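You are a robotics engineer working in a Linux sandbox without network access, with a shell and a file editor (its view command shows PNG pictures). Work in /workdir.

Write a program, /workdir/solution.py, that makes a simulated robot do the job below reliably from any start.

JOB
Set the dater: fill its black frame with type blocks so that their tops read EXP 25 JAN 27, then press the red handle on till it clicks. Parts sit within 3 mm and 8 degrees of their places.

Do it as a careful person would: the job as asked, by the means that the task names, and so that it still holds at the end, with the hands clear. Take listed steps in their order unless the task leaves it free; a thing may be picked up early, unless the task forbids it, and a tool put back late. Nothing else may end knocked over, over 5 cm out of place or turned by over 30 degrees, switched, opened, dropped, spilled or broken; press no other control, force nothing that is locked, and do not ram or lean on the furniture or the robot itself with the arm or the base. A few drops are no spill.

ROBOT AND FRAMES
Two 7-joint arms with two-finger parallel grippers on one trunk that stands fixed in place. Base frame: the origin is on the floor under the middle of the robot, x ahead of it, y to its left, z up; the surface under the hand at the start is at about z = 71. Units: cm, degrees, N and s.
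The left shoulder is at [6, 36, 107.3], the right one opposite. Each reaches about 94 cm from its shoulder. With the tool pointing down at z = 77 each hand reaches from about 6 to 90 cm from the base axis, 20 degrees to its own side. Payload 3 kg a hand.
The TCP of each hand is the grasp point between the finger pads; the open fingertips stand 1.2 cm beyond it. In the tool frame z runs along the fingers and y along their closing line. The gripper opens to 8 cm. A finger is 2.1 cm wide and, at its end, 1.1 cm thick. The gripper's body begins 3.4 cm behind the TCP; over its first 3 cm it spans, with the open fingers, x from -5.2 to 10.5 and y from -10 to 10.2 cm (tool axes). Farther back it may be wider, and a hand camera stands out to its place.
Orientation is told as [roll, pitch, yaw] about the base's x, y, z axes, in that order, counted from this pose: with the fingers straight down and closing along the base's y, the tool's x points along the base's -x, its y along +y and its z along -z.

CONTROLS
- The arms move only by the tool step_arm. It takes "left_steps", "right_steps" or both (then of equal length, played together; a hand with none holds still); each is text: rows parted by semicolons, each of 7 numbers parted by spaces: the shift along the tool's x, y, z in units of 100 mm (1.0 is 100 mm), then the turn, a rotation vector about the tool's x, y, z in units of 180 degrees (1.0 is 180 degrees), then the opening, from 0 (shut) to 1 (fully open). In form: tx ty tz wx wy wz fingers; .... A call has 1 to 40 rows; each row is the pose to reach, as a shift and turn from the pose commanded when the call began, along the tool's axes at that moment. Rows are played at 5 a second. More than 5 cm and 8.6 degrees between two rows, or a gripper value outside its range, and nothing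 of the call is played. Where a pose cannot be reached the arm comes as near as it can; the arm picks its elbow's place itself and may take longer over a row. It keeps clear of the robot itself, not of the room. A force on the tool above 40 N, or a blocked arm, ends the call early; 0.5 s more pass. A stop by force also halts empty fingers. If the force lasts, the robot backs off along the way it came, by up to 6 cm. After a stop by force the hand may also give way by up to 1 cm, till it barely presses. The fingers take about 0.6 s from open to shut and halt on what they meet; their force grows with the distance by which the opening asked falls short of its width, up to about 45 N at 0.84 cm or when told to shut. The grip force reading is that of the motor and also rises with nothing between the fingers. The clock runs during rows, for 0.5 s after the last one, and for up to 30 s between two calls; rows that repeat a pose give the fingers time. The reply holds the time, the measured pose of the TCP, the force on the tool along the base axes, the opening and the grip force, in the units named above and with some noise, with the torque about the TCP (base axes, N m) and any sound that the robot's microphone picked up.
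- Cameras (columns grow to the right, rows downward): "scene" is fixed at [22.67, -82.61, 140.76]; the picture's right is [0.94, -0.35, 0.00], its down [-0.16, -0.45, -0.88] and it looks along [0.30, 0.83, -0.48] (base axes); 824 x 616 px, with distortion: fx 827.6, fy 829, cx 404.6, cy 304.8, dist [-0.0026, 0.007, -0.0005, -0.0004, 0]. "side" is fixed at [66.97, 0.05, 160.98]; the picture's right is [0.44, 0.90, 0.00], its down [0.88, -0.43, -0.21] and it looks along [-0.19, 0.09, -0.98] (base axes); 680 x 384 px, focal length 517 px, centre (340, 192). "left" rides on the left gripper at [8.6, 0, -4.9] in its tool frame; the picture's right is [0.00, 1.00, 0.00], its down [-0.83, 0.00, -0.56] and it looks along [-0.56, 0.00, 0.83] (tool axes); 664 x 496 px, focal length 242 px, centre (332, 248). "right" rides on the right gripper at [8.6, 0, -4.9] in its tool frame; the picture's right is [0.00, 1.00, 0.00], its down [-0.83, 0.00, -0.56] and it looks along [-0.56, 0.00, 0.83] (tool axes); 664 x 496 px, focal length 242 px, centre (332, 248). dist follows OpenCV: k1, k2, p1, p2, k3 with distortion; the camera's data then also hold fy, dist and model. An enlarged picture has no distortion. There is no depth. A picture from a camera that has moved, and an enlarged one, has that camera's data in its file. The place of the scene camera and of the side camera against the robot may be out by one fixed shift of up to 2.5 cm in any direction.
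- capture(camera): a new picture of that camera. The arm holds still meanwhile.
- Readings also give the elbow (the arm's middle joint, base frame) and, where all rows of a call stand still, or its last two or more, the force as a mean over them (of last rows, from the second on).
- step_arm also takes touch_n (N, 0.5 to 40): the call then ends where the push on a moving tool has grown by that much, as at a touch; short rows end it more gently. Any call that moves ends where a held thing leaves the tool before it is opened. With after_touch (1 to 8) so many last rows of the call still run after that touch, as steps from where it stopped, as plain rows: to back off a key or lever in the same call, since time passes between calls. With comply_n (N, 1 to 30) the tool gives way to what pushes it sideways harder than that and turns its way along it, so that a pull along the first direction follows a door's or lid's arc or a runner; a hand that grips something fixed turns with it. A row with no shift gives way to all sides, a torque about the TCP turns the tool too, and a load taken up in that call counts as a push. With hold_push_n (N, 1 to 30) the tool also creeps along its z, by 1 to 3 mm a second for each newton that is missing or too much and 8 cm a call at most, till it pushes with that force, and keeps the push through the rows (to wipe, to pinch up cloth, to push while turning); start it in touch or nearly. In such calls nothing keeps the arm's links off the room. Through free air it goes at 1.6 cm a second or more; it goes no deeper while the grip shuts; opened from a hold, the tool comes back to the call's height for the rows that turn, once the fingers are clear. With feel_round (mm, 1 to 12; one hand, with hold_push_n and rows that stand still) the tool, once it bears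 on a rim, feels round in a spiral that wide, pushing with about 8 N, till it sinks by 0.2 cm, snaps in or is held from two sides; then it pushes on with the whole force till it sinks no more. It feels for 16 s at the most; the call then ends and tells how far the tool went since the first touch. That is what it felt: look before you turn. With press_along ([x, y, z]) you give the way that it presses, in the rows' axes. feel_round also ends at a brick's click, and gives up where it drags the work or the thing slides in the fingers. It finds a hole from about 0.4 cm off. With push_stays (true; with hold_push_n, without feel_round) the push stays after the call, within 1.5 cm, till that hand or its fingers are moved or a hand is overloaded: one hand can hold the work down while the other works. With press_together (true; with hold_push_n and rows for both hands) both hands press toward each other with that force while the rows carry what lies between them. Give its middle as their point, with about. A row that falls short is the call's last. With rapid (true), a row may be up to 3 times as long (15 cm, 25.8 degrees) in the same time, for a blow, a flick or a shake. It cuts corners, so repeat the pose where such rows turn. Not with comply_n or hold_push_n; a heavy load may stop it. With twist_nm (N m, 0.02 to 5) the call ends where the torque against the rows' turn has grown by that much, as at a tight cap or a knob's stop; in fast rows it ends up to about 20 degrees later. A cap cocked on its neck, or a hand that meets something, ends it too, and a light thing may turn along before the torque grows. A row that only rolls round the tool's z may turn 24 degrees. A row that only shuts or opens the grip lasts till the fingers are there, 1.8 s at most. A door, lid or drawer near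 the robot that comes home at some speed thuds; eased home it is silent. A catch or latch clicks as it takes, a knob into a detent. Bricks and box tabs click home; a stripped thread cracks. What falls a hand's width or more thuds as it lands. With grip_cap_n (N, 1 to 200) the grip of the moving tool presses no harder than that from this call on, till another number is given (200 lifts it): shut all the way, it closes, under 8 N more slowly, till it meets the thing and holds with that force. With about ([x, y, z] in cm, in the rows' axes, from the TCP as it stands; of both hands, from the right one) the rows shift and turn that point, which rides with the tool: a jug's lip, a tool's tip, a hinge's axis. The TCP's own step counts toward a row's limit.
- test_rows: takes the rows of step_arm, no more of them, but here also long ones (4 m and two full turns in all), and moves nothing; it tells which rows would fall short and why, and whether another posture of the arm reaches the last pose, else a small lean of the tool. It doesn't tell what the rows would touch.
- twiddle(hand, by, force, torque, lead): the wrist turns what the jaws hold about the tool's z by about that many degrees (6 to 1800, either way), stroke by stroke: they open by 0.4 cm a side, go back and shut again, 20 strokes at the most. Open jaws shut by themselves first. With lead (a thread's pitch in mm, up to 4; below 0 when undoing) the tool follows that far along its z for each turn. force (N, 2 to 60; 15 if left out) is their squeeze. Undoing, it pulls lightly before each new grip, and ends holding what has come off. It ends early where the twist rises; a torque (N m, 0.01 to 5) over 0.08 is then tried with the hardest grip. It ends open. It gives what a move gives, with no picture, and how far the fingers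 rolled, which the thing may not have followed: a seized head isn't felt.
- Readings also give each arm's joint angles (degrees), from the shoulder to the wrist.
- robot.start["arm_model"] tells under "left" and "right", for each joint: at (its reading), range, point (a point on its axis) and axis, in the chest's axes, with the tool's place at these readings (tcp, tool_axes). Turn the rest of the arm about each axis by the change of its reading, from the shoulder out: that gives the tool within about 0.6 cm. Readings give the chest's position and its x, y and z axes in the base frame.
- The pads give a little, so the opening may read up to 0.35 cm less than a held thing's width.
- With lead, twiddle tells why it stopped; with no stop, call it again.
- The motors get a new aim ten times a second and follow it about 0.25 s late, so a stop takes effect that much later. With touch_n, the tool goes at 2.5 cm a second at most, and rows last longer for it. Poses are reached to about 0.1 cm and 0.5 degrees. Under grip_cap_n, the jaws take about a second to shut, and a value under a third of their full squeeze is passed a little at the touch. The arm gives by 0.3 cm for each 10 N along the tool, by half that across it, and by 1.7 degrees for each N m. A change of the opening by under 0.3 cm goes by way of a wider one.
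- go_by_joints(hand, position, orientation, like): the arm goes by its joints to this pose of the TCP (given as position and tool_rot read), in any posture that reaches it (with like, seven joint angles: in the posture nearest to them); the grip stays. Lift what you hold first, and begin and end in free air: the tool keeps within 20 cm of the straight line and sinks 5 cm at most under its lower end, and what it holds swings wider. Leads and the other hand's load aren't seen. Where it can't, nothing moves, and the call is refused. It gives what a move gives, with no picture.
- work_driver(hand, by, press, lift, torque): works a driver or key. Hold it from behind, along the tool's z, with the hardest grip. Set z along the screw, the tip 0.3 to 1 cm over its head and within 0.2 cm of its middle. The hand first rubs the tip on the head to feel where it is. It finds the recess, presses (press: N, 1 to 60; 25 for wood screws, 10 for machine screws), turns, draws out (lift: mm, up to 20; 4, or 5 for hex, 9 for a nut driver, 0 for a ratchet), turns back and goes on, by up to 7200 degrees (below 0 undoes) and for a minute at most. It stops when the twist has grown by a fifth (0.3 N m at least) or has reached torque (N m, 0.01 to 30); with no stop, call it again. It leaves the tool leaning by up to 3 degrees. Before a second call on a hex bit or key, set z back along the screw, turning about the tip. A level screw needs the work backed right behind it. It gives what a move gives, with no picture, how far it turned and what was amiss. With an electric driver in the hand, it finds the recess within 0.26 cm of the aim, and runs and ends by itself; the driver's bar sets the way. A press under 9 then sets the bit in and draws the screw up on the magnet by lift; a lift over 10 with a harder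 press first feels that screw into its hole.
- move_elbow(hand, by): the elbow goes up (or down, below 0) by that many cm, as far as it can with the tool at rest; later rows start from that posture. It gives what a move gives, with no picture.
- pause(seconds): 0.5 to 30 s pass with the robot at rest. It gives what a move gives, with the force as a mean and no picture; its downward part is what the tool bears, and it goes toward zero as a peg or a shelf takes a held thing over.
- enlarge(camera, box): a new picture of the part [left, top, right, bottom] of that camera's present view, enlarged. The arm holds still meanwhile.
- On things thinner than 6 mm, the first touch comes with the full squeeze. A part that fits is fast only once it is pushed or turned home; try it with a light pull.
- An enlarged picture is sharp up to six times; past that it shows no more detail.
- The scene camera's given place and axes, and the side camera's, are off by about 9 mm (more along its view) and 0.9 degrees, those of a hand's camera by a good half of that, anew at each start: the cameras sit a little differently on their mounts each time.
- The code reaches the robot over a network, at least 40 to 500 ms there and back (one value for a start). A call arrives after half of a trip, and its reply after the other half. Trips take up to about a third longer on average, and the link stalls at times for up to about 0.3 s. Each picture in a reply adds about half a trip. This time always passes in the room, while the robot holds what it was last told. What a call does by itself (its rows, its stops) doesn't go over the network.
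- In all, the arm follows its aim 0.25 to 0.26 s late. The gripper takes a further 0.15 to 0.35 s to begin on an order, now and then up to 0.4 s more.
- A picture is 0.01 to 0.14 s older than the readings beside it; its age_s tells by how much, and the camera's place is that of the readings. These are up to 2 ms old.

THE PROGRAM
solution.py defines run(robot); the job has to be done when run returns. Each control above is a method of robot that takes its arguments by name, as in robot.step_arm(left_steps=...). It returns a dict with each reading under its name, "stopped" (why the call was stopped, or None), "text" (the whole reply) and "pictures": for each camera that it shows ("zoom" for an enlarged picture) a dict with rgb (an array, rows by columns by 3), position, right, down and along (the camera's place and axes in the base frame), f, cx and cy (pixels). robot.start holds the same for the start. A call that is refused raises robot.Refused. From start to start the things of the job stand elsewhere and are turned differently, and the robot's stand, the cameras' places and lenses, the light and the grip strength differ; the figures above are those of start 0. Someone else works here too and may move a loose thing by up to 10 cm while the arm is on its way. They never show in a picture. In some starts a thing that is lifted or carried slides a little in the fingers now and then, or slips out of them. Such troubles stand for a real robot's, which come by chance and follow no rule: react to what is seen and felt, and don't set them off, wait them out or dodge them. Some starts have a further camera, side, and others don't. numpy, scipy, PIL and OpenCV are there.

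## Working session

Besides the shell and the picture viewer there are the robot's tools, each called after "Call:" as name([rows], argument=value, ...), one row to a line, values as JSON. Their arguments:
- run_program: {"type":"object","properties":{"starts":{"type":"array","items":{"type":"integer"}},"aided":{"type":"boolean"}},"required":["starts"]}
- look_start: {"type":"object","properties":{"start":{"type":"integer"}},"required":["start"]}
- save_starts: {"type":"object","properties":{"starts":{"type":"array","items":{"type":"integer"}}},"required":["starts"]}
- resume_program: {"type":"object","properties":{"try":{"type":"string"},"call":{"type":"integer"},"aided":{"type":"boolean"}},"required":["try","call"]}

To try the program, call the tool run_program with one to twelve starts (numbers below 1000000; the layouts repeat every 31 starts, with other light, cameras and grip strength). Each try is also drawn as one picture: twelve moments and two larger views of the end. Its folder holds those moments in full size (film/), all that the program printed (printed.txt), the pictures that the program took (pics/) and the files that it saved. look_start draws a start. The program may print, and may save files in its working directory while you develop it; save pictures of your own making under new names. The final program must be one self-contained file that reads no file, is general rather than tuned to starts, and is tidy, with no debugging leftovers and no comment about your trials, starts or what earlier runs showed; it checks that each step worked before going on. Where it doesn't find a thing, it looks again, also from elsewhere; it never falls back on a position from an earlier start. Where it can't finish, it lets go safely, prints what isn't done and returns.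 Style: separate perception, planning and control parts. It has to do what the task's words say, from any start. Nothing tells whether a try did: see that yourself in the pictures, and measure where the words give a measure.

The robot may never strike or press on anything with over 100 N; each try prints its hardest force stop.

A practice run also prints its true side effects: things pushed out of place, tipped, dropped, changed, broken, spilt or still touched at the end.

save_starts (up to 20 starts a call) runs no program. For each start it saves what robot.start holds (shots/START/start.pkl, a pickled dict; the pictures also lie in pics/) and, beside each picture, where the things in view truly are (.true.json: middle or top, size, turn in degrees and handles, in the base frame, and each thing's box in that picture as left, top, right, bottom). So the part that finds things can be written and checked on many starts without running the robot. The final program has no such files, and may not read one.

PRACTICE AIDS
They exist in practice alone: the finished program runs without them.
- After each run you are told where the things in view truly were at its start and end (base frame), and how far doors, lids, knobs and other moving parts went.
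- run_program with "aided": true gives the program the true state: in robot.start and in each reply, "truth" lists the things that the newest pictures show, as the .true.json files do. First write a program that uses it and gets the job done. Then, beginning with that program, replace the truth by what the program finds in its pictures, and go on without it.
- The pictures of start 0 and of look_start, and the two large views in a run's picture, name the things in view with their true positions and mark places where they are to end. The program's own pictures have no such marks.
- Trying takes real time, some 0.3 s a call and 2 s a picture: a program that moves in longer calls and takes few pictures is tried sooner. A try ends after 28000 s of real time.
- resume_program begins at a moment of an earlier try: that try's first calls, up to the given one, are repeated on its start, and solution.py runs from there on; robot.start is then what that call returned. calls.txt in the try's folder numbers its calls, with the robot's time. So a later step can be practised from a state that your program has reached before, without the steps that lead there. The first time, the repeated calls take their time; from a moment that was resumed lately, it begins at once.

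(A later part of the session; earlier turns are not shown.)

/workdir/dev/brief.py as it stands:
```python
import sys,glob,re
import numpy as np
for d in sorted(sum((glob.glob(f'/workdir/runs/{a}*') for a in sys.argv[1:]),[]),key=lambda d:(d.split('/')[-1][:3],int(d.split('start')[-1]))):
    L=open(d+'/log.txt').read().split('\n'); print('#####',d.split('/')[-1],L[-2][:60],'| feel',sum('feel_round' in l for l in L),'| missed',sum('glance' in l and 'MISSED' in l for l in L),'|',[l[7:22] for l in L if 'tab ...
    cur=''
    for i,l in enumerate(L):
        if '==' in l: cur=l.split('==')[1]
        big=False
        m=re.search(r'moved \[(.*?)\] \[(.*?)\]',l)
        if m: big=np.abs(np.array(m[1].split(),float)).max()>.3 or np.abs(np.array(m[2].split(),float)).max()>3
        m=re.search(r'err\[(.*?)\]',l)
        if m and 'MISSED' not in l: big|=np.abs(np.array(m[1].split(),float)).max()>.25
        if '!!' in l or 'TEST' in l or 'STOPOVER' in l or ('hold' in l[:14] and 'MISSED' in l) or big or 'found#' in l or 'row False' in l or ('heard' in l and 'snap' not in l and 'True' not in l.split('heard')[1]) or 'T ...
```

```bash
cd /workdir; python3 dev/brief.py 017
```

```text
##### 017_start1  470.1 end calls 349 real 508 cpu 79 | feel 5 | missed 0 | ['table 70.90 fra'] ['0.020']
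           16.4 !! short #18 [65.79 -7.63 98.10 | -25.0 l0.0] [65.44 -7.22 97.94 | -24.7 l0.2] 6 [23.2, 40.2, 18.3, 75.0, -13.0, 66.7, 17.8] []
 2 1       93.9   hold#69 MISSED [75.16 13.09 77.86 | -135.1 t0.3]  err[-0.05 -0.01  0.06] yaw-0.1 tilt 1
 2 1      103.1   hold#79 MISSED [75.19 12.82 74.70 | -135.0 t0.0]  err[-0.01 -0.08  0.1 ] yaw0.0 tilt 0
 5 2      139.2   hold#102 MISSED [73.90 11.75 77.90 | -134.9 t0.1]  err[-0.1  -0.06 -0.1 ] yaw0.1 tilt 0
 5 2      154.8   hold#110 MISSED [73.78 11.57 74.62 | -134.3 t0.1]  err[-0.12 -0.14 -0.08] yaw-0.3 tilt 0
 EXP 0    262.5   plan STOPOVER cost 10.9 fitter open 4.0 tool [84.53 18.91 73.70 | -17.6 l30.2] grasp [ 0.   0.  -0.2] goal [82.00 23.00 73.90 | 80.0 t0.0]
 EXP 0    279.9   hold#197 MISSED [82.28 23.08 80.57 | 79.7 t0.4]  err[ 0.07 -0.02 -0.13] yaw-0.3 tilt 1
 EXP 0    311.5 !! Dropped the part slipped out of the fingers in play
 EXP 0    311.5 !! search EXP near [80.78 20.88 80.22]
 EXP 0    314.3    found#225 ['[81.75 22.31 73.91 | 89.4 t0.3]']
 JAN 3    370.3   plan STOPOVER cost 11.3 fitter open 4.0 tool [73.89 -11.41 73.69 | -29.9 l19.9] grasp [ 0.   0.  -0.2] goal [65.50 -14.50 73.90 | 60.0 t0.0]
 JAN 3    388.0   hold#281 MISSED [65.57 -14.45 80.48 | 60.0 t0.1]  err[-0.03  0.05 -0.02] yaw-0.0 tilt 0
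##### 017_start3  627.7 end calls 405 real 644 cpu 66 | feel 9 | missed 0 | ['table 70.93 fra'] ['0.022']
 5 2      146.9   in NO!! [ 0.12 -0.26  1.45]
 5 2      175.1   in NO!! [ 0.07 -0.08  1.43]
 5 2      210.4   in NO!! [ 0.02 -0.22  1.45]
 5 2      238.5   in NO!! [ 0.28 -0.14  1.39]
 5 2      238.5 !! Setback it does not go in in fit
 7 5      369.6   in NO!! [ 0.15 -0.16  1.17]
 7 5      371.6 !! short #235 [65.53 10.62 80.65 | 46.8 l0.5] [65.33 10.91 80.27 | 46.3 l0.2] 4 [28.3, 38.7, -5.7, 104.9, 6.3, 36.8, 65.1] []
 7 5      398.1   in NO!! [0.25 0.34 1.2 ]
 7 5      433.8   in NO!! [-0.17 -0.04  1.21]
 7 5      462.2   in NO!! [ 0.02 -0.13  1.2 ]
 7 5      462.2 !! Setback it does not go in in fit
##### 017_start4  369.6 end calls 245 real 427 cpu 63 | feel 3 | missed 1 | ['table 71.01 fra'] ['0.025']
 2 1       93.8   hold#64 moved [-0.06  0.02  0.04] [-0.  -0.1 -0. ] [64.34 16.28 74.62 | -134.6 t0.1]  err[-0.26 -0.23 -0.18] yaw0.4 tilt 1
 EXP 0    270.2   hold#174 MISSED [66.20 18.17 77.96 | -134.7 t0.2]  err[0.11 0.07 0.16] yaw0.3 tilt 2
 EXP 0    276.1   hold#179 MISSED [66.31 18.11 74.73 | -134.7 t0.3]  err[0.   0.11 0.13] yaw0.3 tilt 1
 JAN 3    319.4   hold#205 moved [-0.07 -0.02  0.38] [ 0.  -0.1  0.1] [61.21 13.33 77.64 | -135.1 t0.2]  err[-0.09 -0.07 -0.06] yaw-0.1 tilt 0
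 handle None  356.8   hold#237 moved [-0.01 -0.1   0.22] [0.2 0.8 4.4] [62.46 14.36 78.32 | 40.6 t0.8]  err[-0.03 -0.05  0.02] yaw179.6 tilt 0
##### 017_start5  385.4 end calls 247 real 448 cpu 63 | feel 5 | missed 2 | ['table 71.00 fra'] ['0.018']
##### 017_start6  341.1 end calls 247 real 399 cpu 58 | feel 4 | missed 1 | ['table 70.94 fra'] ['0.021']
##### 017_start8  502.4 end calls 318 real 490 cpu 73 | feel 2 | missed 6 | ['table 70.98 fra'] ['0.020']
 2 1       80.7   plan STOPOVER cost 12.7 fitter open 2.6 tool [84.27 15.16 74.22 | -83.5 l24.5] grasp [0.   0.9  0.15] goal [73.00 12.50 73.98 | 0.0 t0.0]
 2 1      103.2   hold#65 MISSED [72.90 12.53 81.27 | 0.3 t0.2]  err[0.   0.14 0.07] yaw0.3 tilt 1
 5 2      161.5 !! search 5 near None
 5 2      195.6    found#122 ['[47.14 5.27 73.98 | 46.9 t0.4]']
 JAN 3    442.7   hold#278 moved [ 0.09 -0.01  1.24] [ 1.3  6.3 -0.2] [68.69 20.59 76.77 | -135.1 t6.5]  err[0.09 0.13 0.08] yaw-0.2 tilt 6
##### 017_start10  503.8 end calls 366 real 531 cpu 80 | feel 1 | missed 3 | ['table 70.94 fra'] ['0.022', '0.037']
           14.6 !! short #18 [65.79 -7.63 98.10 | -25.0 l0.0] [65.27 -7.29 98.39 | -25.2 l0.1] 6 [23.5, 39.8, 17.8, 74.8, -12.3, 67.3, 17.1] []
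 2 1       70.6   plan STOPOVER cost 12.7 HELPER open 2.6 tool [77.97 -9.03 73.78 | -28.9 l0.6] grasp [ 0.   0.  -0.2] goal [65.50 -14.50 73.94 | -120.0 t0.0]
 5 2      204.2   plan STOPOVER cost 13.1 fitter open 2.6 tool [79.10 -4.31 73.82 | 178.2 l25.1] grasp [ 0.   0.  -0.2] goal [70.00 -10.00 73.94 | -100.0 t0.0]
 EXP 0    364.1 !! Setback the fingers did not close on the part in grip
 EXP 0    381.7 !! search EXP near [76.8   2.18 74.  ]
 EXP 0    385.6    found#281 ['[80.45 8.87 74.05 | -58.4 t0.2]']
 JAN 3    437.1 !! short #312 [71.57 16.45 81.82 | -135.0 l0.0] [71.43 16.95 81.59 | -135.0 l0.1] 3 [-10.8, 48.2, 31.6, 93.8, -32.1, 47.4, -100.4] []
##### 017_start11  616.9 end calls 410 real 585 cpu 92 | feel 2 | missed 1 | ['table 71.03 fra'] ['0.027', '0.036']
 5 2      109.2   plan STOPOVER cost 14.2 HELPER open 2.6 tool [75.79 -15.57 73.87 | 106.2 l0.6] grasp [ 0.   0.  -0.2] goal [73.00 -5.50 74.03 | 160.0 t0.0]
 7 5      297.6   plan STOPOVER cost 14.5 HELPER open 3.4 tool [66.82 -27.52 73.88 | -52.1 l0.7] grasp [-0.3  0.  -0.2] goal [71.50 -7.00 74.03 | 140.0 t0.0]
 EXP 0    402.4   plan STOPOVER cost 12.1 fitter open 4.0 tool [72.59 -11.54 73.84 | 22.3 l20.0] grasp [ 0.   0.  -0.2] goal [80.50 15.50 74.03 | 120.0 t0.0]
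 EXP 0    424.4   hold#274 MISSED [80.49 15.40 80.58 | 120.0 t0.2]  err[-0.1  -0.1   0.08] yaw-0.0 tilt 0
 JAN 3    496.8   plan STOPOVER cost 12.4 fitter open 4.0 tool [62.58 -22.60 73.86 | -10.3 l19.9] grasp [ 0.   0.3 -0.2] goal [80.50 15.50 74.03 | -100.0 t0.0]
 JAN 3    521.1   hold#337 MISSED [80.40 15.51 80.69 | -99.8 t0.3]  err[-0.1   0.01  0.09] yaw0.2 tilt 0
```

```bash
cd /workdir && ls && wc -l src/*.py && ls runs | tail -20 && cat dev/hooks.py
```

```text
dev
pics
runs
shots
solution.py
src
start0
  110 src/a_geo.py
   66 src/b_things.py
  306 src/c_labels.py
  164 src/d_shapes.py
  144 src/e_scene.py
  384 src/f_plan.py
  176 src/g_control.py
  201 src/h_lookout.py
  206 src/i_job.py
 1757 total
014_start10
014_start11
014_start15
014_start2
014_start20
014_start7
014_start9
015_start0
016_start10
016_start16
016_start2
016_start7
017_start1
017_start10
017_start11
017_start3
017_start4
017_start5
017_start6
017_start8


# ---------------- development hooks ----------------
import pickle as _pk, time as _tm, traceback as _tb
np.set_printoptions(precision=2, suppress=True, linewidth=200)
_OUT = open('log.txt', 'w'); _ST = {'t': 0, 'truth': [], 'n': 0}; _PICS = []
_N = {'exp': 'EXP', 'two': '2', 'five': '5', 'jan': 'JAN', 'seven': '7', 'one': '1', 'jun': 'JUN', 'three': '3'}
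def _log(*a): print('%6.1f' % _ST['t'], *a, file=_OUT, flush=True)
def _p(T): return '[%.2f %.2f %.2f | %.1f t%.1f]' % (*T[:3, 3], yaw_and_lean(T[:3, :3])[0], tilt_of(T))
def _tp(T): return '[%.2f %.2f %.2f | %.1f l%.1f]' % (*T[:3, 3], yaw_and_lean(T[:3, :3] @ TOOL_DOWN)[0], lean_of(T))
def _true(name, pose):
    c = pose[:3, 3] + pose[:3, 2] * (1.2 if name == HANDLE else -1.5)
    T = [t for t in _ST['truth'] if (t['name'] == 'dater handle' if name == HANDLE else _N.get(t['name'].split()[0]) == name)]
    if not T: return ''
    t = min(T, key=lambda t: np.linalg.norm(c - t['centre']))
    return ' err%s yaw%.1f tilt %s' % (c - t['centre'], wrap(heading(pose[:3, 0]) - t['yaw']), t['tilt'])
class _Robot:
    def __init__(s, r): s.r = r; s.start = r.start; s.Refused = r.Refused
    def __getattr__(s, k):
        def f(**kw):
            r = getattr(s.r, k)(**kw); _ST['n'] += 1
            _ST['t'] = r.get('time', _ST['t'])
            if k in ('capture', 'enlarge'):
                _ST['truth'] = r.get('truth') or []; _ST['pic'] = _ST['n']
            if k == 'test_rows' and 'every row is in reach' not in r['text']: _log('   TEST', r['text'][:300].replace('\n', ' / '))
            if k == 'step_arm':
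                ex = [l[:110] for l in r['text'].split('\n') if l and not l.startswith(('left', 'right', 'chest', 'time'))]
                h = 'left' if 'left_steps' in kw else 'right'
                _ST['q'] = r[h + '_joint angles']; _ST['text'] = ex
                if ex or 'hold_push_n' in kw: _log('   #%d' % _ST['n'], {a: b for a, b in kw.items() if 'steps' not in a and a != 'press_along'}, r[h + '_position'], r[h + '_wrist_force'], r[h + '_finger_gap'], ex)
            return r
        return f
def _wrap(cls, name, before=None, after=None):
    old = getattr(cls, name)
    def new(self, *a, **k):
        if before: _log(before(self, *a, **k))
        try: r = old(self, *a, **k)
        except (Setback, Dropped, Unfinished) as e:
            if not hasattr(e, 'said'): e.said = 1; _log('!!', type(e).__name__, e, 'in', name)
            raise
        if after: _log(after(self, r, *a, **k))
        return r
    setattr(cls, name, new)
_pl = Arm.play
def _play(s, poses, *a, **k):
    r = _pl(s, poses, *a, **k)
    if not r and not s.stopped and 'hold_push_n' not in k: _log('!! short #%d' % _ST['n'], _tp(poses[-1]), _tp(s.pose), len(poses), _ST['q'], _ST['text'][-1:])
    return r
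Arm.play = _play
_wrap(Arm, 'play'); _wrap(Arm, 'travel'); _wrap(Arm, 'glide'); _wrap(Job, 'pick'); _wrap(Job, 'fit'); _wrap(Job, 'put_down')
_wrap(Arm, 'grip', after=lambda s, r, h, *a: '  grip %s gap %.2f at %s' % (h.name, s.gap, _tp(s.pose)))
_wrap(Lookout, 'calibrate', after=lambda s, r, *a: 'calibrated %s doubt %.3f mount %s %s z %s' % (s.arm.side, s.arm.mount.doubt, s.arm.mount.error[:3, 3], turn_vector(s.arm.mount.error[:3, :3]), np.array([b.pose[2, 3] for b in r])))
_wrap(Lookout, 'first_survey', after=lambda s, r: 'table %.2f frame %s\n' % (s.scene.table, _p(s.scene.frame)) + '\n'.join('       %s %s res %.0f' % (b.name, _p(b.pose), b.resolution) for b in s.scene.parts))
_wrap(Lookout, 'glance', after=lambda s, r, p: '  glance#%d %s %s %s res %.0f%s' % (_ST['pic'], p.name, 'seen' if r else 'MISSED', _p(p.pose), p.resolution, _true(p.name, p.pose)))
_wrap(Lookout, 'search', before=lambda s, n, p: '!! search %s near %s' % (n, p), after=lambda s, r, n, p: '   found#%d %s' % (_ST['pic'], [_p(b.pose) for b in s.scene.named(n)]))
_wrap(Lookout, 'measure_frame', after=lambda s, r, g: 'measure_frame#%d %s %s' % (_ST['pic'], r, r and _p(s.scene.frame)))
_wrap(Lookout, 'read_row', after=lambda s, r: 'row %s %s' % (r, [np.round((np.linalg.inv(s.scene.seat(k)) @ s.scene.seated(k).pose)[:3, 3], 2).tolist() for k in range(6) if s.scene.seated(k)]))
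_ch = Lookout.check_hold
def _check(s):
    h = s.arm.hold; old = h.pose; _ch(s); d = h.pose @ np.linalg.inv(old)
    _log('  hold#%d' % _ST['pic'], 'MISSED' if h.pose is old else 'moved %s %s' % (h.pose[:3, 3] - old[:3, 3], turn_vector(d[:3, :3]).round(1)), _p(s.arm.held_pose()), _true(h.part.name, s.arm.held_pose()))
Lookout.check_hold = _check
_wrap(Job, 'bring', before=lambda s, k: '== %s %s' % (name_for(k), k))
_wrap(Job, 'plan', after=lambda s, r, p, k: '  plan %s cost %.1f %s open %.1f tool %s grasp %s goal %s' % ('final' if r.final else 'STOPOVER', r.cost, 'fitter' if r.reach is s.fitter.reach else 'HELPER', r.opening, _tp(p.pose @ r.grasp), r.grasp[:3, 3], _p(r.goal)))
_wrap(Job, 'sink_block', before=lambda s, seat: '  touch at %s' % (np.linalg.inv(seat) @ s.arm.held_pose())[:3, 3], after=lambda s, r, seat: '  in %s %s' % (r if r else 'NO!!', (np.linalg.inv(seat) @ s.arm.held_pose())[:3, 3]))
_wrap(Job, 'press_handle', before=lambda s, seat: '  touch at %s' % (np.linalg.inv(seat) @ s.arm.held_pose())[:3, 3], after=lambda s, r, seat: '  on %s heard %s %s' % (r if r else 'NO!!', s.arm.clicked, (np.linalg.inv(seat) @ s.arm.held_pose())[:3, 3]))
_run = run
def run(robot):
    t0 = _tm.time()
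    try: _run(_Robot(robot))
    except Exception: _log('!! CRASH', _tb.format_exc()); raise
    _log('end calls', _ST['n'], 'real %.0f cpu %.0f' % (_tm.time() - t0, _tm.process_time()))
```

```bash
cd /workdir && cat src/i_job.py src/g_control.py
```

```text
# ======================================================================================
# The job
# ======================================================================================

FILLING_ORDER = (1, 2, 4, 5, 0, 3)
TRIES = 14
HOVER = 3.4  # over its seat, where a part is lined up
ENTERED = 0.75  # over its seat, from where a block slides home by itself


class Job:
    def __init__(self, robot):
        self.scene = Scene()
        self.arms = [Arm(robot, "left"), Arm(robot, "right")]
        self.lookout = Lookout(self.scene, self.arms)
        self.fitter, self.helper = self.arms
        self.shunned = []  # grips that did not work
        self.clicked = False

    @property
    def arm(self):
        return self.lookout.arm

    def do(self):
        self.lookout.first_survey()
        self.fitter, self.helper = sorted(
            self.arms, key=lambda arm: np.linalg.norm(arm.reach.shoulder - self.scene.frame[:3, 3]))
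        for _ in range(3):
            for pocket in FILLING_ORDER:
                self.bring(pocket)
            if self.lookout.read_row():
                self.bring(None)
                return
        raise Unfinished("the blocks do not stay in their places")

    def is_home(self, pocket):
        return self.scene.seated(pocket) is not None and (pocket is not None or self.clicked)

    def bring(self, pocket):
        """Gets the right part into a seat, trying anew after every setback."""
        name, last_place, trouble = name_for(pocket), None, "it does not stay in its place"
        self.shunned = []
        for _ in range(TRIES):
            if self.is_home(pocket):
                return
            part = self.scene.loose(pocket)
            try:
                if part is None:
                    self.lookout.search(name, last_place)
                else:
                    last_place = part.pose[:3, 3]
                    self.move(part, pocket)
            except Dropped as setback:
                last_place, trouble = self.arm.pose[:3, 3], setback
                self.lookout.search(name, last_place)
            except Setback as setback:
                last_place, trouble = self.arm.pose[:3, 3], setback
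                self.free_hand()
        if not self.is_home(pocket):
            raise Unfinished(f"{describe(name)} could not be fitted: {trouble}")

    def planner(self, part, pocket):
        return Planner(self.scene, part, self.scene.seat(pocket), self.fitter.reach,
                       self.helper.reach)

    def plan(self, part, pocket):
        """The best transfer for this part that hasn't failed before."""
        for mapped in (False, True):
            best = next((each for each in self.planner(part, pocket).transfers() if not any(
                is_near(part.pose @ each.grasp, tool, 1.0, 12) for tool in self.shunned)), None)
            if best and (best.final or mapped):
                return best
            if not mapped:
                self.lookout.map_table()
        raise Unfinished(f"there is no way to get hold of {describe(part.name)}")

    def move(self, part, pocket):
        """One pick and place that brings the part into its seat or nearer to that."""
        if not self.lookout.inspect(part) or self.is_home(pocket):
            return
        transfer = self.plan(part, pocket)
        arm = self.fitter if transfer.reach is self.fitter.reach else self.helper
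        self.lookout.take(arm, part.pose[:3, 3])
        if not self.pick(part, transfer):
            return
        if transfer.final:
            self.fit(transfer.goal, pocket)
        else:
            self.put_down(transfer.goal @ transfer.grasp)
        arm.rise(self.scene.floor())
        self.lookout.confirm(part)
        self.lookout.take(self.fitter, part.pose[:3, 3])

    def pick(self, part, transfer):
        """Takes the part up, unless it is no longer where it was planned for."""
        arm, scene, planned = self.arm, self.scene, part.pose
        self.shunned.append(planned @ transfer.grasp)
        arm.travel(planned @ transfer.grasp, scene.floor(), transfer.opening)
        if not (self.lookout.confirm(part) and is_near(part.pose, planned, 0.6, 8)):
            self.shunned.pop()
            return False
        tool = part.pose @ transfer.grasp
        arm.travel(approach(tool, arm.points(), scene.floor()), scene.floor())
        if not arm.lower(tool, 0.25):
            raise Setback("the fingers met something on their way down")
        arm.grip(part, transfer.grasp, transfer.width)
        self.shunned.pop()
        scene.forget(part)
        return True

    def carry(self, tool):
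        self.arm.travel(tool, self.scene.floor(self.arm.hold.part))

    def let_go(self):
        self.scene.parts.append(self.arm.release())

    def fit(self, seat, pocket):
        """Sets the held part into its seat and lets go of it."""
        arm, scene = self.arm, self.scene
        offset = np.linalg.inv(scene.frame) @ seat
        for attempt in range(4):
            if attempt == 2 and not self.lookout.measure_frame(scene.frame):
                self.lookout.find_frame([])
            seat = scene.frame @ offset
            hover = shifted(seat @ np.linalg.inv(arm.hold.pose), UP * HOVER)
            self.carry(hover)
            arm.lower(hover, 0.25)
            self.lookout.check_hold()
            tool = seat @ np.linalg.inv(arm.hold.pose)
            if scene.frame[2, 3] - place_points(tool, gripper_points(arm.gap))[:, 2].min() > ENTERED:
                raise Setback("the part sits too deep in the fingers")
            arm.glide(shifted(tool, UP * HOVER))
            arm.lower(shifted(tool, -0.4 * UP), 0.4 + (0.2 if pocket is None else ENTERED))
            if self.press_handle(seat) if pocket is None else self.sink_block(seat):
                self.let_go()
                return
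        raise Setback("it does not go in")

    def height_over(self, seat):
        return self.arm.held_pose()[2, 3] - seat[2, 3]

    def sink_block(self, seat):
        """Feels for the pocket if the block bears on its rim; tells whether it is in."""
        if self.height_over(seat) > ENTERED:
            self.arm.press(6, feel_round=3)
        self.lookout.check_hold()
        return is_near(self.arm.held_pose(), seat, ENTERED + 0.1, 8)

    def press_handle(self, seat):
        """Presses the handle till it clicks; tells whether it is on."""
        arm = self.arm
        if not arm.clicked and self.height_over(seat) > 0.3:
            arm.press(8, feel_round=3)
        if not arm.clicked and self.height_over(seat) < 0.7:
            arm.press(22)
        self.clicked = arm.clicked or abs(self.height_over(seat)) < 0.2
        return self.clicked

    def put_down(self, tool):
        """Sets the held part down on the table and lets go of it."""
        arm = self.arm
        self.carry(tool)
        self.lookout.check_hold()
        tool = set_square(tool, arm.hold.part, arm.hold.pose, self.scene.table)
        self.carry(tool)
        if not arm.lower(shifted(tool, -0.6 * UP), 1.1):
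            self.scene.note_clutter(arm.pose[:3, 3])
            raise Setback("the place on the table is not free")
        self.let_go()

    def free_hand(self):
        """Puts down what the hand holds, on a free place if it can, and lifts it clear."""
        arm = self.arm
        for last_try in (False, False, True):
            if arm.hold is None:
                break
            arm.hold.part.pose = arm.held_pose()
            tool = self.planner(arm.hold.part, None).place_aside(
                arm.reach, np.linalg.inv(arm.hold.pose), arm.gap + 1.0)
            with suppress(Setback, Dropped):
                if tool is None or last_try:
                    arm.lower(shifted(arm.aim, UP * (self.scene.table - arm.aim[2, 3])), 0, False)
                    self.let_go()
                else:
                    self.put_down(tool)
        arm.rise(self.scene.floor())

    def withdraw(self):
        self.free_hand()
        self.arm.rise(self.scene.table + HIGH_FLOOR)

    def left_undone(self):
        empty = [text for pocket, (text, _) in enumerate(POCKETS)
                 if self.scene.frame is None or not self.scene.seated(pocket)]
        return [f"setting the {text} block" for text in empty] + ["pressing the handle on"]


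def run(robot):
    job = Job(robot)
    try:
        job.do()
        print("The dater reads EXP 25 JAN 27 and its handle is on.")
    except (Unfinished, Setback, robot.Refused) as reason:
        print(f"Stopped because {reason}. Not done: {', '.join(job.left_undone())}.")
    job.withdraw()

# ======================================================================================
# Control
# ======================================================================================

FULL_OPENING, ROWS_PER_CALL = 8.0, 20
FREE_STEP, CARRY_STEP, FEELING_STEP = 4.0, 1.6, 0.3  # in cm a row
TOUCH = 4.0


class Setback(Exception):
    """A step didn't work out, but may on another try."""


class Dropped(Exception):
    """The held part has left the fingers."""


class Unfinished(Exception):
    """The job can't be taken any further."""


@dataclass
class Hold:
    """A part between the fingers, and its pose in the tool's axes."""

    part: Part
    pose: np.ndarray
    width: float


class Arm:
    """One arm with its gripper and its camera."""

    def __init__(self, robot, side):
        self.robot, self.side, self.sign = robot, side, 1 if side == "left" else -1
        start = robot.start
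        shoulder = np.array(start["arm_model"][side]["point"][0]) @ np.array(start["chest axes"])
        self.reach = Reach(shoulder + start["chest position"], -45 * self.sign)
        self.parking = tool_pose(self.reach.shoulder + (29, 4 * self.sign, -2), 0)
        self.mount = Mount()
        self.hold = None
        self.read(start)
        self.aim, self.opening = self.pose, min(self.gap, FULL_OPENING)
        self.lens = View(start["pictures"][side], self.mount)
        self.camera_in_tool = np.linalg.inv(self.pose) @ self.lens.told

    def read(self, reply):
        rot = Rotation.from_euler("xyz", reply[f"{self.side}_tool_rot"], degrees=True).as_matrix()
        self.pose = make_pose(rot @ TOOL_DOWN, reply[f"{self.side}_position"])
        self.gap = reply[f"{self.side}_finger_gap"]
        self.stopped = reply["stopped"] or ""
        self.clicked = any(line.startswith("heard") and ("snap" in line or "click" in line)
                           for line in reply["text"].splitlines())

    def held_pose(self):
        return self.pose @ self.hold.pose

    def points(self):
        """Points of the gripper and of what it holds, in the tool's axes."""
        if self.hold is None:
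            return gripper_points(self.opening)
        load = place_points(self.hold.pose, self.hold.part.corners())
        return np.vstack([gripper_points(self.gap), load])

    # ---- Moves ----

    def rows(self, poses):
        steps = [np.linalg.inv(self.aim) @ pose for pose in poses]
        rows = [(*step[:3, 3] / 10, *turn_vector(step[:3, :3]) / 180, self.opening / FULL_OPENING)
                for step in steps]
        return {f"{self.side}_steps": "; ".join(" ".join(f"{value:.5f}" for value in row)
                                                for row in rows)}

    def play(self, poses, tested=True, **options):
        """Goes through the poses; tells whether the tool got to the last one."""
        for first in range(0, len(poses), ROWS_PER_CALL):
            batch = poses[first:first + ROWS_PER_CALL]
            if tested and "every row is in reach" not in self.robot.test_rows(
                    **self.rows(batch))["text"]:
                raise Setback("a pose is out of reach")
            self.read(self.robot.step_arm(**self.rows(batch + batch[-1:] * 2), **options))
            arrived = not self.stopped and is_near(batch[-1], self.pose, 0.5, 2.5)
            self.aim = halfway(batch[-1], self.pose) if arrived else self.pose
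            if self.hold and ("left the tool" in self.stopped or self.gap < self.hold.width - 0.7):
                self.hold = None
                raise Dropped("the part slipped out of the fingers")
            if not arrived:
                return False
        return True

    def glide(self, goal):
        """Goes straight to a pose through free air."""
        if not self.play(self.reach.line(self.aim, goal, CARRY_STEP)):
            raise Setback("the hand was stopped on its way")

    def rise(self, floor):
        """Lifts the gripper, and what it holds, above the floor."""
        top = raised(self.aim, self.points(), floor)
        if distance(top, self.aim) > 0.15:
            self.play(self.reach.line(self.aim, top, CARRY_STEP), tested=False)

    def travel(self, goal, floor, opening=None):
        """Goes to the goal, or to right above it, keeping everything above the floor."""
        self.rise(floor)
        self.opening = opening or self.opening
        step = CARRY_STEP if self.hold else FREE_STEP
        for _ in range(3):
            if self.play(self.reach.route(self.aim, goal, self.points(), floor, step)):
                return
            if self.stopped:
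                break
        raise Setback("the hand was stopped on its way")

    def lower(self, goal, slack, tested=True):
        """Goes slowly towards a pose till it touches; tells whether it got within the slack.

        A first touch may be a mere graze, so it goes on for as long as that gets it further.
        """
        left = self.pose[2, 3] - goal[2, 3]
        for _ in range(4):
            self.play(self.reach.line(self.aim, goal, FEELING_STEP), tested, touch_n=TOUCH)
            before, left = left, self.pose[2, 3] - goal[2, 3]
            if left < slack or left > before - 0.15 or self.clicked:
                break
        return left < slack

    def press(self, force, **options):
        """Pushes straight down with that force."""
        down = [round(float(value), 4) for value in -self.pose[2, :3]]
        self.play([self.aim] * 3, tested=False, hold_push_n=force, press_along=down, **options)
        self.aim = self.pose

    # ---- Fingers ----

    def set_opening(self, opening):
        self.opening = opening
        self.play([self.aim], tested=False)

    def grip(self, part, grasp, width):
        """Shuts the fingers on a part and makes sure that they have it."""
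        opening, pose = self.opening, np.linalg.inv(grasp)
        pose[[0, 2], 3] = (np.linalg.inv(self.pose) @ part.pose)[[0, 2], 3]
        self.set_opening(0.0)
        if not width - 0.45 < self.gap < opening - 0.25:
            self.set_opening(opening)
            raise Setback("the fingers did not close on the part")
        self.hold = Hold(part, pose, width)

    def release(self):
        """Lets go, and returns the part with the pose that it was left in."""
        part = self.hold.part
        part.pose, part.resolution, self.hold = self.held_pose(), 0.0, None
        self.set_opening(self.gap + 1.0)
        return part

    # ---- Camera ----

    def camera_place(self):
        return (self.pose @ self.camera_in_tool)[:3, 3]

    def picture(self):
        return View(self.robot.capture(camera=self.side)["pictures"][self.side], self.mount)

    def enlarged(self, middle, share):
        """A picture of that share of the view's width, around a pixel."""
        size = np.clip(share, 1 / 6, 1) * self.lens.size
        corner = np.clip(middle - size / 2, 0, self.lens.size - size)
        box = [int(value) for value in (*corner, *corner + size)]
        return View(self.robot.enlarge(camera=self.side, box=box)["pictures"]["zoom"], self.mount)

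    def close_up(self, target, width):
        """A picture about that many cm wide around a point."""
        self.lens.told = self.pose @ self.camera_in_tool
        pixels = width * self.lens.f / np.linalg.norm(target - self.camera_place())
        return self.enlarged(self.lens.project(target), pixels / self.lens.size[0])
```

```bash
cd /workdir && cat src/h_lookout.py src/e_scene.py src/b_things.py
```

```text
# ======================================================================================
# Looking about
# ======================================================================================

# Camera places (x, y) and yaws from which the table in front of the robot is taken in.
STATIONS = ((38, 0, 0), (60, 16, 0), (58, -4, -25))
MORE_STATIONS = ((62, 30, -80), (52, -22, 50), (74, 6, -150), (40, 22, 0), (44, -22, -20))
STATION_HEIGHT, HIGH_FLOOR = 32.0, 20.0  # over the table
TILES = lattice((0.328, 0.672), (0.193, 0.455))

# Yaws against the arm, leans of the tool and distances for calibrating a camera.
CALIBRATION_POSES = ((80, (15, 0, 0), 17), (0, (0, -20, 0), 22),
                     (-90, (-15, 10, 0), 17), (-170, (0, -10, 0), 20))
CALIBRATED = 0.08


class Lookout:
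    """Takes the cameras to where they see things, and keeps the scene up to date."""

    def __init__(self, scene, arms):
        self.scene, self.arms = scene, arms
        self.arm = arms[0]  # the one at work; the other one is parked

    def take(self, arm, target):
        """Makes this the arm at work, high above the target, with its camera calibrated."""
        if arm is not self.arm:
            self.arm.travel(self.arm.parking, self.scene.table + HIGH_FLOOR)
            self.arm = arm
            place = (arm.parking[:3, 3] + 2 * target) / 3
            arm.travel(tool_pose(place, 0), self.scene.table + HIGH_FLOOR)
        if np.isinf(arm.mount.doubt):
            self.calibrate([])

    def stations(self, stations):
        """Takes the camera to one station after the other, as far as they are in reach."""
        for x, y, yaw in stations:
            place = (x, y * self.arm.sign, self.scene.table + STATION_HEIGHT)
            rot = tool_pose(place, yaw * self.arm.sign)[:3, :3]
            with suppress(Setback):
                self.arm.travel(camera_at(place, rot), self.scene.table + HIGH_FLOOR)
                yield

    def read_tiles(self):
        """The labels in the whole view, picture by picture."""
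        return [read_labels(self.arm.enlarged(tile * self.arm.lens.size, 0.385)) for tile in TILES]

    def first_survey(self):
        """Calibrates the camera and finds the table, the frame and the parts."""
        scene, (arm, other) = self.scene, self.arms
        other.travel(other.parking, scene.table + HIGH_FLOOR)
        views, pictures = [], []
        for stations in (STATIONS, MORE_STATIONS):
            for _ in self.stations(stations):
                views.append(arm.picture())
                pictures += self.read_tiles()
            if len({each.text for sightings in pictures for each in sightings}) > 3:
                break
        for sightings in pictures:
            scene.note_blocks(sightings)
        scene.parts = self.calibrate([each for sightings in pictures for each in sightings])
        self.find_frame(views)
        for sightings in pictures:
            scene.note_blocks(sightings)
        for view in views[::-1]:
            if scene.note_handle(view, WORK_MIDDLE, WORK_REACH - 10):
                break
        scene.note_bare_table(views)

    def calibrate(self, sightings):
        """Looks at groups of blocks from all sides till the camera's place is known."""
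        arm, scene = self.arm, self.scene
        places = np.reshape([part.pose[:3, 3] for part in scene.parts if part.name != HANDLE],
                            (-1, 3))
        close = np.linalg.norm(places[:, None] - places, axis=-1) < 8
        away = np.linalg.norm((places - arm.reach.shoulder)[:, :2], axis=1)
        merits = close.sum(axis=1) - 0.15 * np.abs(away - 58)
        for _ in range(min(len(places), 3)):
            group = close[merits.argmax()]
            merits[group] -= 2
            target = places[group].mean(axis=0)
            for tool in calibration_views(arm, target):
                with suppress(Setback):
                    arm.travel(tool, scene.floor() + 2)
                    sightings = sightings + read_labels(arm.close_up(target, 19))
            blocks = calibrate(arm.mount, sightings)
            if arm.mount.doubt < CALIBRATED:
                return blocks
        if arm.mount.doubt > 3 * CALIBRATED:
            raise Unfinished("too few type blocks were seen to calibrate the camera")
        return blocks

    def map_table(self):
        self.scene.note_bare_table([self.arm.picture() for _ in self.stations(STATIONS)])

    def find_frame(self, views):
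        """Spots the frame in these or in further pictures, and measures it from above."""
        for stations in ((), STATIONS, MORE_STATIONS):
            views = views + [self.arm.picture() for _ in self.stations(stations)]
            spots = [spot_frame(view, WORK_MIDDLE, WORK_REACH - 10, self.scene.table)
                     for view in views]
            score, pose = max(spots, key=lambda spot: spot[0], default=(0, None))
            if score > 0.45 and self.measure_frame(pose):
                return
            views = []
        raise Unfinished("the frame was not found")

    def measure_frame(self, guess):
        arm, scene = self.arm, self.scene
        place = guess[:3, 3] + UP * 18.5
        yaws = heading(guess[:3, 0]) + np.array([90, -90, 60, -60, 120, -120])
        tools = [camera_at(place, tool_pose(place, yaw)[:3, :3]) for yaw in yaws]
        for tool in sorted(tools, key=lambda each: arm.reach.cost(each) > 1):
            with suppress(Setback):
                arm.travel(tool, scene.floor())
                pose = measure_frame(arm.close_up(guess[:3, 3], 24), guess[:3, 3], scene.table)
                if pose is not None:
                    scene.note_frame(pose)
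                    return True
        return False

    def go_to_see(self, target, floor, **wishes):
        """Takes the camera to where it sees a point; returns the direction it sees it in."""
        for tool in viewpoints(self.arm.reach, target, floor, self.arm.pose, **wishes):
            with suppress(Setback):
                self.arm.travel(tool, floor)
                break
        return unit(target - self.arm.camera_place())

    def glance(self, part):
        """Tells whether the part is seen, from here, about where it was."""
        place = part.pose[:3, 3]
        if part.name == HANDLE:
            return self.scene.note_handle(self.arm.close_up(place, 24), place, 3)
        return part in self.scene.note_blocks(read_labels(self.arm.close_up(place, 12)))

    def inspect(self, part):
        """Takes a close look at a part, from up to three sides; forgets it if it is gone."""
        rays = []
        for _ in range(3):
            rays.append(self.go_to_see(part.pose[:3, 3], self.scene.floor() + 1, avoid=rays,
                                       slant=35 if tilt_of(part.pose) < 45 else 50,
                                       span=20 if part.name == HANDLE else 15,
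                                       facing=part.pose[:3, 2]))
            if self.glance(part):
                return True
        self.scene.forget(part)
        return False

    def confirm(self, part):
        return self.glance(part) or self.inspect(part)

    def search(self, name, last_place):
        """Looks for a part from all sides, first where it last was, then further off."""
        scene, known = self.scene, len(self.scene.named(name))
        for place in scene.search_places(last_place):
            rays = []
            for _ in range(5):
                rays.append(self.go_to_see(place, scene.table + 11, avoid=rays, slant=45, span=22))
                if name == HANDLE:
                    scene.note_handle(self.arm.picture(), place, 16)
                else:
                    scene.note_blocks(read_labels(self.arm.close_up(place, 30)))
                if len(scene.named(name)) > known:
                    return
        raise Unfinished(f"{describe(name)} was not found")

    def check_hold(self):
        """Measures how the part sits in the fingers, if the camera can tell."""
        arm, name, expected = self.arm, self.arm.hold.part.name, self.arm.held_pose()
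        if name == HANDLE:
            pose, agreed = fit_handle(arm.close_up(expected[:3, 3], 22), expected, HELD_LEEWAY)
            pose = pose if agreed > HANDLE_AGREES else None
        else:
            pose = held_label_pose(arm.close_up(expected[:3, 3], 6.5), name, expected, arm.pose[:3, 1])
        if pose is not None:
            arm.hold.pose = np.linalg.inv(arm.pose) @ pose

    def read_row(self):
        """Looks at every block in the frame anew; tells whether they read as they should."""
        scene, middle = self.scene, self.scene.frame[:3, 3]
        blocks = [scene.seated(pocket) for pocket in range(len(POCKETS))]
        self.go_to_see(middle, scene.floor() + 1, slant=30, span=18)
        seen = scene.note_blocks(read_labels(self.arm.close_up(middle, 19)))
        for pocket, block in enumerate(blocks):
            if block and not (block in seen and scene.seated(pocket)):
                self.inspect(block)
        return all(scene.seated(pocket) for pocket in range(len(POCKETS)))


def describe(name):
    return "the handle" if name == HANDLE else f"the {name} block"


def calibration_views(arm, target):
    azimuth = heading(target - arm.reach.shoulder)
    for yaw, lean, away in CALIBRATION_POSES:
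        rot = tool_pose(target, azimuth + yaw * arm.sign)[:3, :3] @ turn(lean)
        tool = camera_at(target - away * rot @ unit(np.array([-0.4, 0, 0.9])), rot)
        if arm.reach.cost(tool) < NEVER:
            yield tool

# ---- What is known of the scene ------------------------------------------------------

WORK_MIDDLE, WORK_REACH, FLOOR_CELL = (65.0, 0.0), 45.0, 0.25
CLOSE_LOOK = 25.0  # pixels to the cm
HEADROOM = 1.0


def calibrate(mount, sightings):
    """Finds how the camera sits from blocks seen in several poses; returns those blocks."""
    groups = []
    for sighting in sorted(sightings, key=lambda each: -each.resolution):
        pose = label_pose(sighting)
        for part, members in groups:
            if part.name == sighting.text and distance(part.pose, pose) < 2.5:
                members.append(sighting)
                break
        else:
            groups.append((Part(sighting.text, pose, sighting.resolution), [sighting]))
    groups = [(part, members) for part, members in groups
              if any(angle_between(each.view.told, members[0].view.told) > 15 for each in members)]

    def residuals(values):
        mount.error = small_pose(values[:6])
        misses = [values[:6] / 0.6]
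        for (part, members), six in zip(groups, values[6:].reshape(-1, 6)):
            pose = part.pose @ small_pose(six)
            misses.extend(each.residuals(pose) for each in members)
        return np.concatenate(misses)

    values = np.zeros(6 + 6 * len(groups))
    for loss, scale in (("soft_l1", 10.0), ("cauchy", 2.5)):
        fit = least_squares(residuals, values, loss=loss, f_scale=scale, x_scale="jac", max_nfev=40)
        values = fit.x
    mount.error = small_pose(values[:6])
    mount.doubt = np.sqrt(np.diag(np.linalg.pinv(fit.jac.T @ fit.jac))[:3].sum())
    for (part, _), six in zip(groups, values[6:].reshape(-1, 6)):
        part.pose = part.pose @ small_pose(six)
    return [part for part, _ in groups]


class Scene:
    """The table, the frame and the parts that are not in a hand, as they were last seen."""

    def __init__(self):
        self.table = TABLE_GUESS
        self.frame = None
        self.parts = []
        self.bare = np.zeros(self.floor_grid().shape[:2], bool)

    def floor_grid(self):
        return plane_grid(WORK_MIDDLE, WORK_REACH, FLOOR_CELL, self.table)

    def named(self, name):
        return [part for part in self.parts if part.name == name]

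    def forget(self, part):
        self.parts = [other for other in self.parts if other is not part]

    def note_frame(self, pose):
        """Takes in the frame's pose; the first one also tells the table's height."""
        if self.frame is None:
            self.table, self.frame = pose[2, 3] - FRAME_TOP, pose
        self.frame = same_way_round(pose, self.frame)

    def note_blocks(self, sightings):
        """Takes in the sightings of one picture and returns the blocks they belong to."""
        seen = []
        for sighting in sightings:
            pose = label_pose(sighting)
            if tilt_of(pose) < 30 and sighting.resolution < CLOSE_LOOK:
                height = np.clip(pose[2, 3] - self.table, BLOCK_HEIGHT, BLOCK_HEIGHT + 0.6)
                pixel = sighting.view.project(pose[:3, 3])
                pose[:3, 3] = sighting.view.on_plane(pixel, self.table + height)
            alike = [block for block in self.named(sighting.text)
                     if block not in seen and distance(block.pose, pose) < 2.5]
            block = min(alike, key=lambda each: distance(each.pose, pose), default=None)
            if block is None:
                block = Part(sighting.text, pose)
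                self.parts.append(block)
            if sighting.resolution > min(0.7 * block.resolution, CLOSE_LOOK):
                block.pose, block.resolution = pose, sighting.resolution
            seen.append(block)
        return seen

    def note_handle(self, view, middle, reach):
        """Takes in the handle if the picture shows it that near to a place; tells whether."""
        heights = self.table + HANDLE_SIZE[2], self.seat(None)[2, 3]
        pose = find_handle(view, middle, reach, heights)
        if pose is not None:
            if not self.named(HANDLE):
                self.parts.append(Part(HANDLE, pose))
            handle, = self.named(HANDLE)
            handle.pose = same_way_round(pose, handle.pose)
        return pose is not None

    def note_bare_table(self, views):
        grid = self.floor_grid()
        seeds = np.zeros_like(self.bare)
        for pose in [part.pose for part in self.parts] + [self.frame]:
            seeds |= np.linalg.norm(grid[..., :2] - pose[:2, 3], axis=-1) < 6
        self.bare = np.zeros_like(seeds)
        for view in views:
            self.bare |= bare_table(view, grid, seeds)

    def note_clutter(self, place):
        self.bare &= np.linalg.norm((self.floor_grid() - place)[..., :2], axis=-1) > 3

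    def seat(self, pocket):
        """The pose that the block of this pocket is to end in; with no pocket, the handle."""
        if pocket is None:
            return self.frame @ make_pose(position=(0, 0, SEATED_HANDLE))
        return self.frame @ make_pose(position=(POCKETS[pocket][1], 0, SEATED_BLOCK))

    def seated(self, pocket):
        """The right part for this seat, if it sits in it."""
        seat = self.seat(pocket)
        for part in self.named(name_for(pocket)):
            pose = same_way_round(part.pose, seat) if pocket is None else part.pose
            if is_near(pose, seat, 0.28, 6):
                return part
        return None

    def loose(self, pocket):
        """The nearest part that belongs in this seat and is not in a seat yet."""
        placed = [self.seated(each) for each in range(len(POCKETS))]
        return min((part for part in self.named(name_for(pocket)) if part not in placed),
                   key=lambda part: distance(part.pose, self.seat(pocket)), default=None)

    def floor(self, held=None):
        """The height that a hand, and what it holds, travels above."""
        tops = [place_points(part.pose, part.corners())[:, 2].max() for part in self.parts]
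        if held is None or held.name != HANDLE:
            tops.append(self.table + HANDLE_SIZE[2] + KNOB_HEIGHT)
        return max(tops + [self.table + FRAME_TOP + SEATED_BLOCK]) + HEADROOM

    def search_places(self, first):
        """Places among the things of the job, in the order in which to search them."""
        things = np.array([pose[:3, 3] for pose in [self.frame] + [p.pose for p in self.parts]])
        first = np.r_[(things.mean(axis=0) if first is None else first)[:2], self.table + 2]
        places = plane_grid(first, 52, 13, self.table + 2).reshape(-1, 3)
        places = [place for place in places if np.allclose(place, first)
                  or np.linalg.norm(things - place, axis=1).min() < 15]
        return sorted(places, key=lambda place: np.linalg.norm(place - first))

# ======================================================================================
# The parts. A pose is that of the middle of the top face: x along the text, z up.
# ======================================================================================

TABLE_GUESS = 71.0
BLOCK_DEPTH, BLOCK_HEIGHT, BLOCK_BODY = 2.2, 3.0, 2.2
BAR_Y, BAR_THICKNESS = -0.75, 0.186

FRAME_SIZE = (14.44, 3.41, 0.9)
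FRAME_TOP = 2.47  # over the table
REST_SIZE = (17.3, 5.9, 1.6)
DIVIDERS = np.array([-3.6, -1.8, 0.0, 3.2, 5.0])
POCKETS = (("EXP", -5.2), ("2", -2.7), ("5", -0.9), ("JAN", 1.6), ("2", 4.1), ("7", 5.9))
SEATED_BLOCK = 1.12  # the top of a seated block over the frame's top

HANDLE_SIZE = (14.47, 3.33, 1.6)
KNOB_RADIUS, KNOB_HEIGHT = 1.45, 4.0
SEATED_HANDLE = 1.63  # the red top of the seated handle over the frame's top

# The outlines of the type on the blocks' tops, in tenths of a millimetre.
#GLYPHS#


def block_width(text):
    return 2.8 if len(text) > 1 else 1.4


def bar_length(width):
    return 2.02 if width > 2 else 1.02


HANDLE = "handle"


def name_for(pocket):
    """The name of the part for a pocket; with no pocket, the handle."""
    return HANDLE if pocket is None else POCKETS[pocket][0]


@dataclass(eq=False)
class Part:
    """A type block, named by its text, or the handle, where it is believed to be."""

    name: str
    pose: np.ndarray
    resolution: float = 0.0  # of the picture that the pose comes from

    def solids(self):
        """The corners of the boxes that it is made of, in its own axes."""
        if self.name == HANDLE:
            radius = KNOB_RADIUS
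            return [slab(HANDLE_SIZE),
                    box_corners((-radius, -radius, 0), (radius, radius, KNOB_HEIGHT))]
        width = block_width(self.name)
        return [slab((width, BLOCK_DEPTH, BLOCK_BODY)),
                slab((width - 0.4, BLOCK_DEPTH - 0.6, BLOCK_HEIGHT))]

    def corners(self):
        return np.vstack(self.solids())


def slab(size):
    """The corners of a box that hangs from the middle of its top face."""
    return box_corners((-size[0] / 2, -size[1] / 2, -size[2]), (size[0] / 2, size[1] / 2, 0))
```

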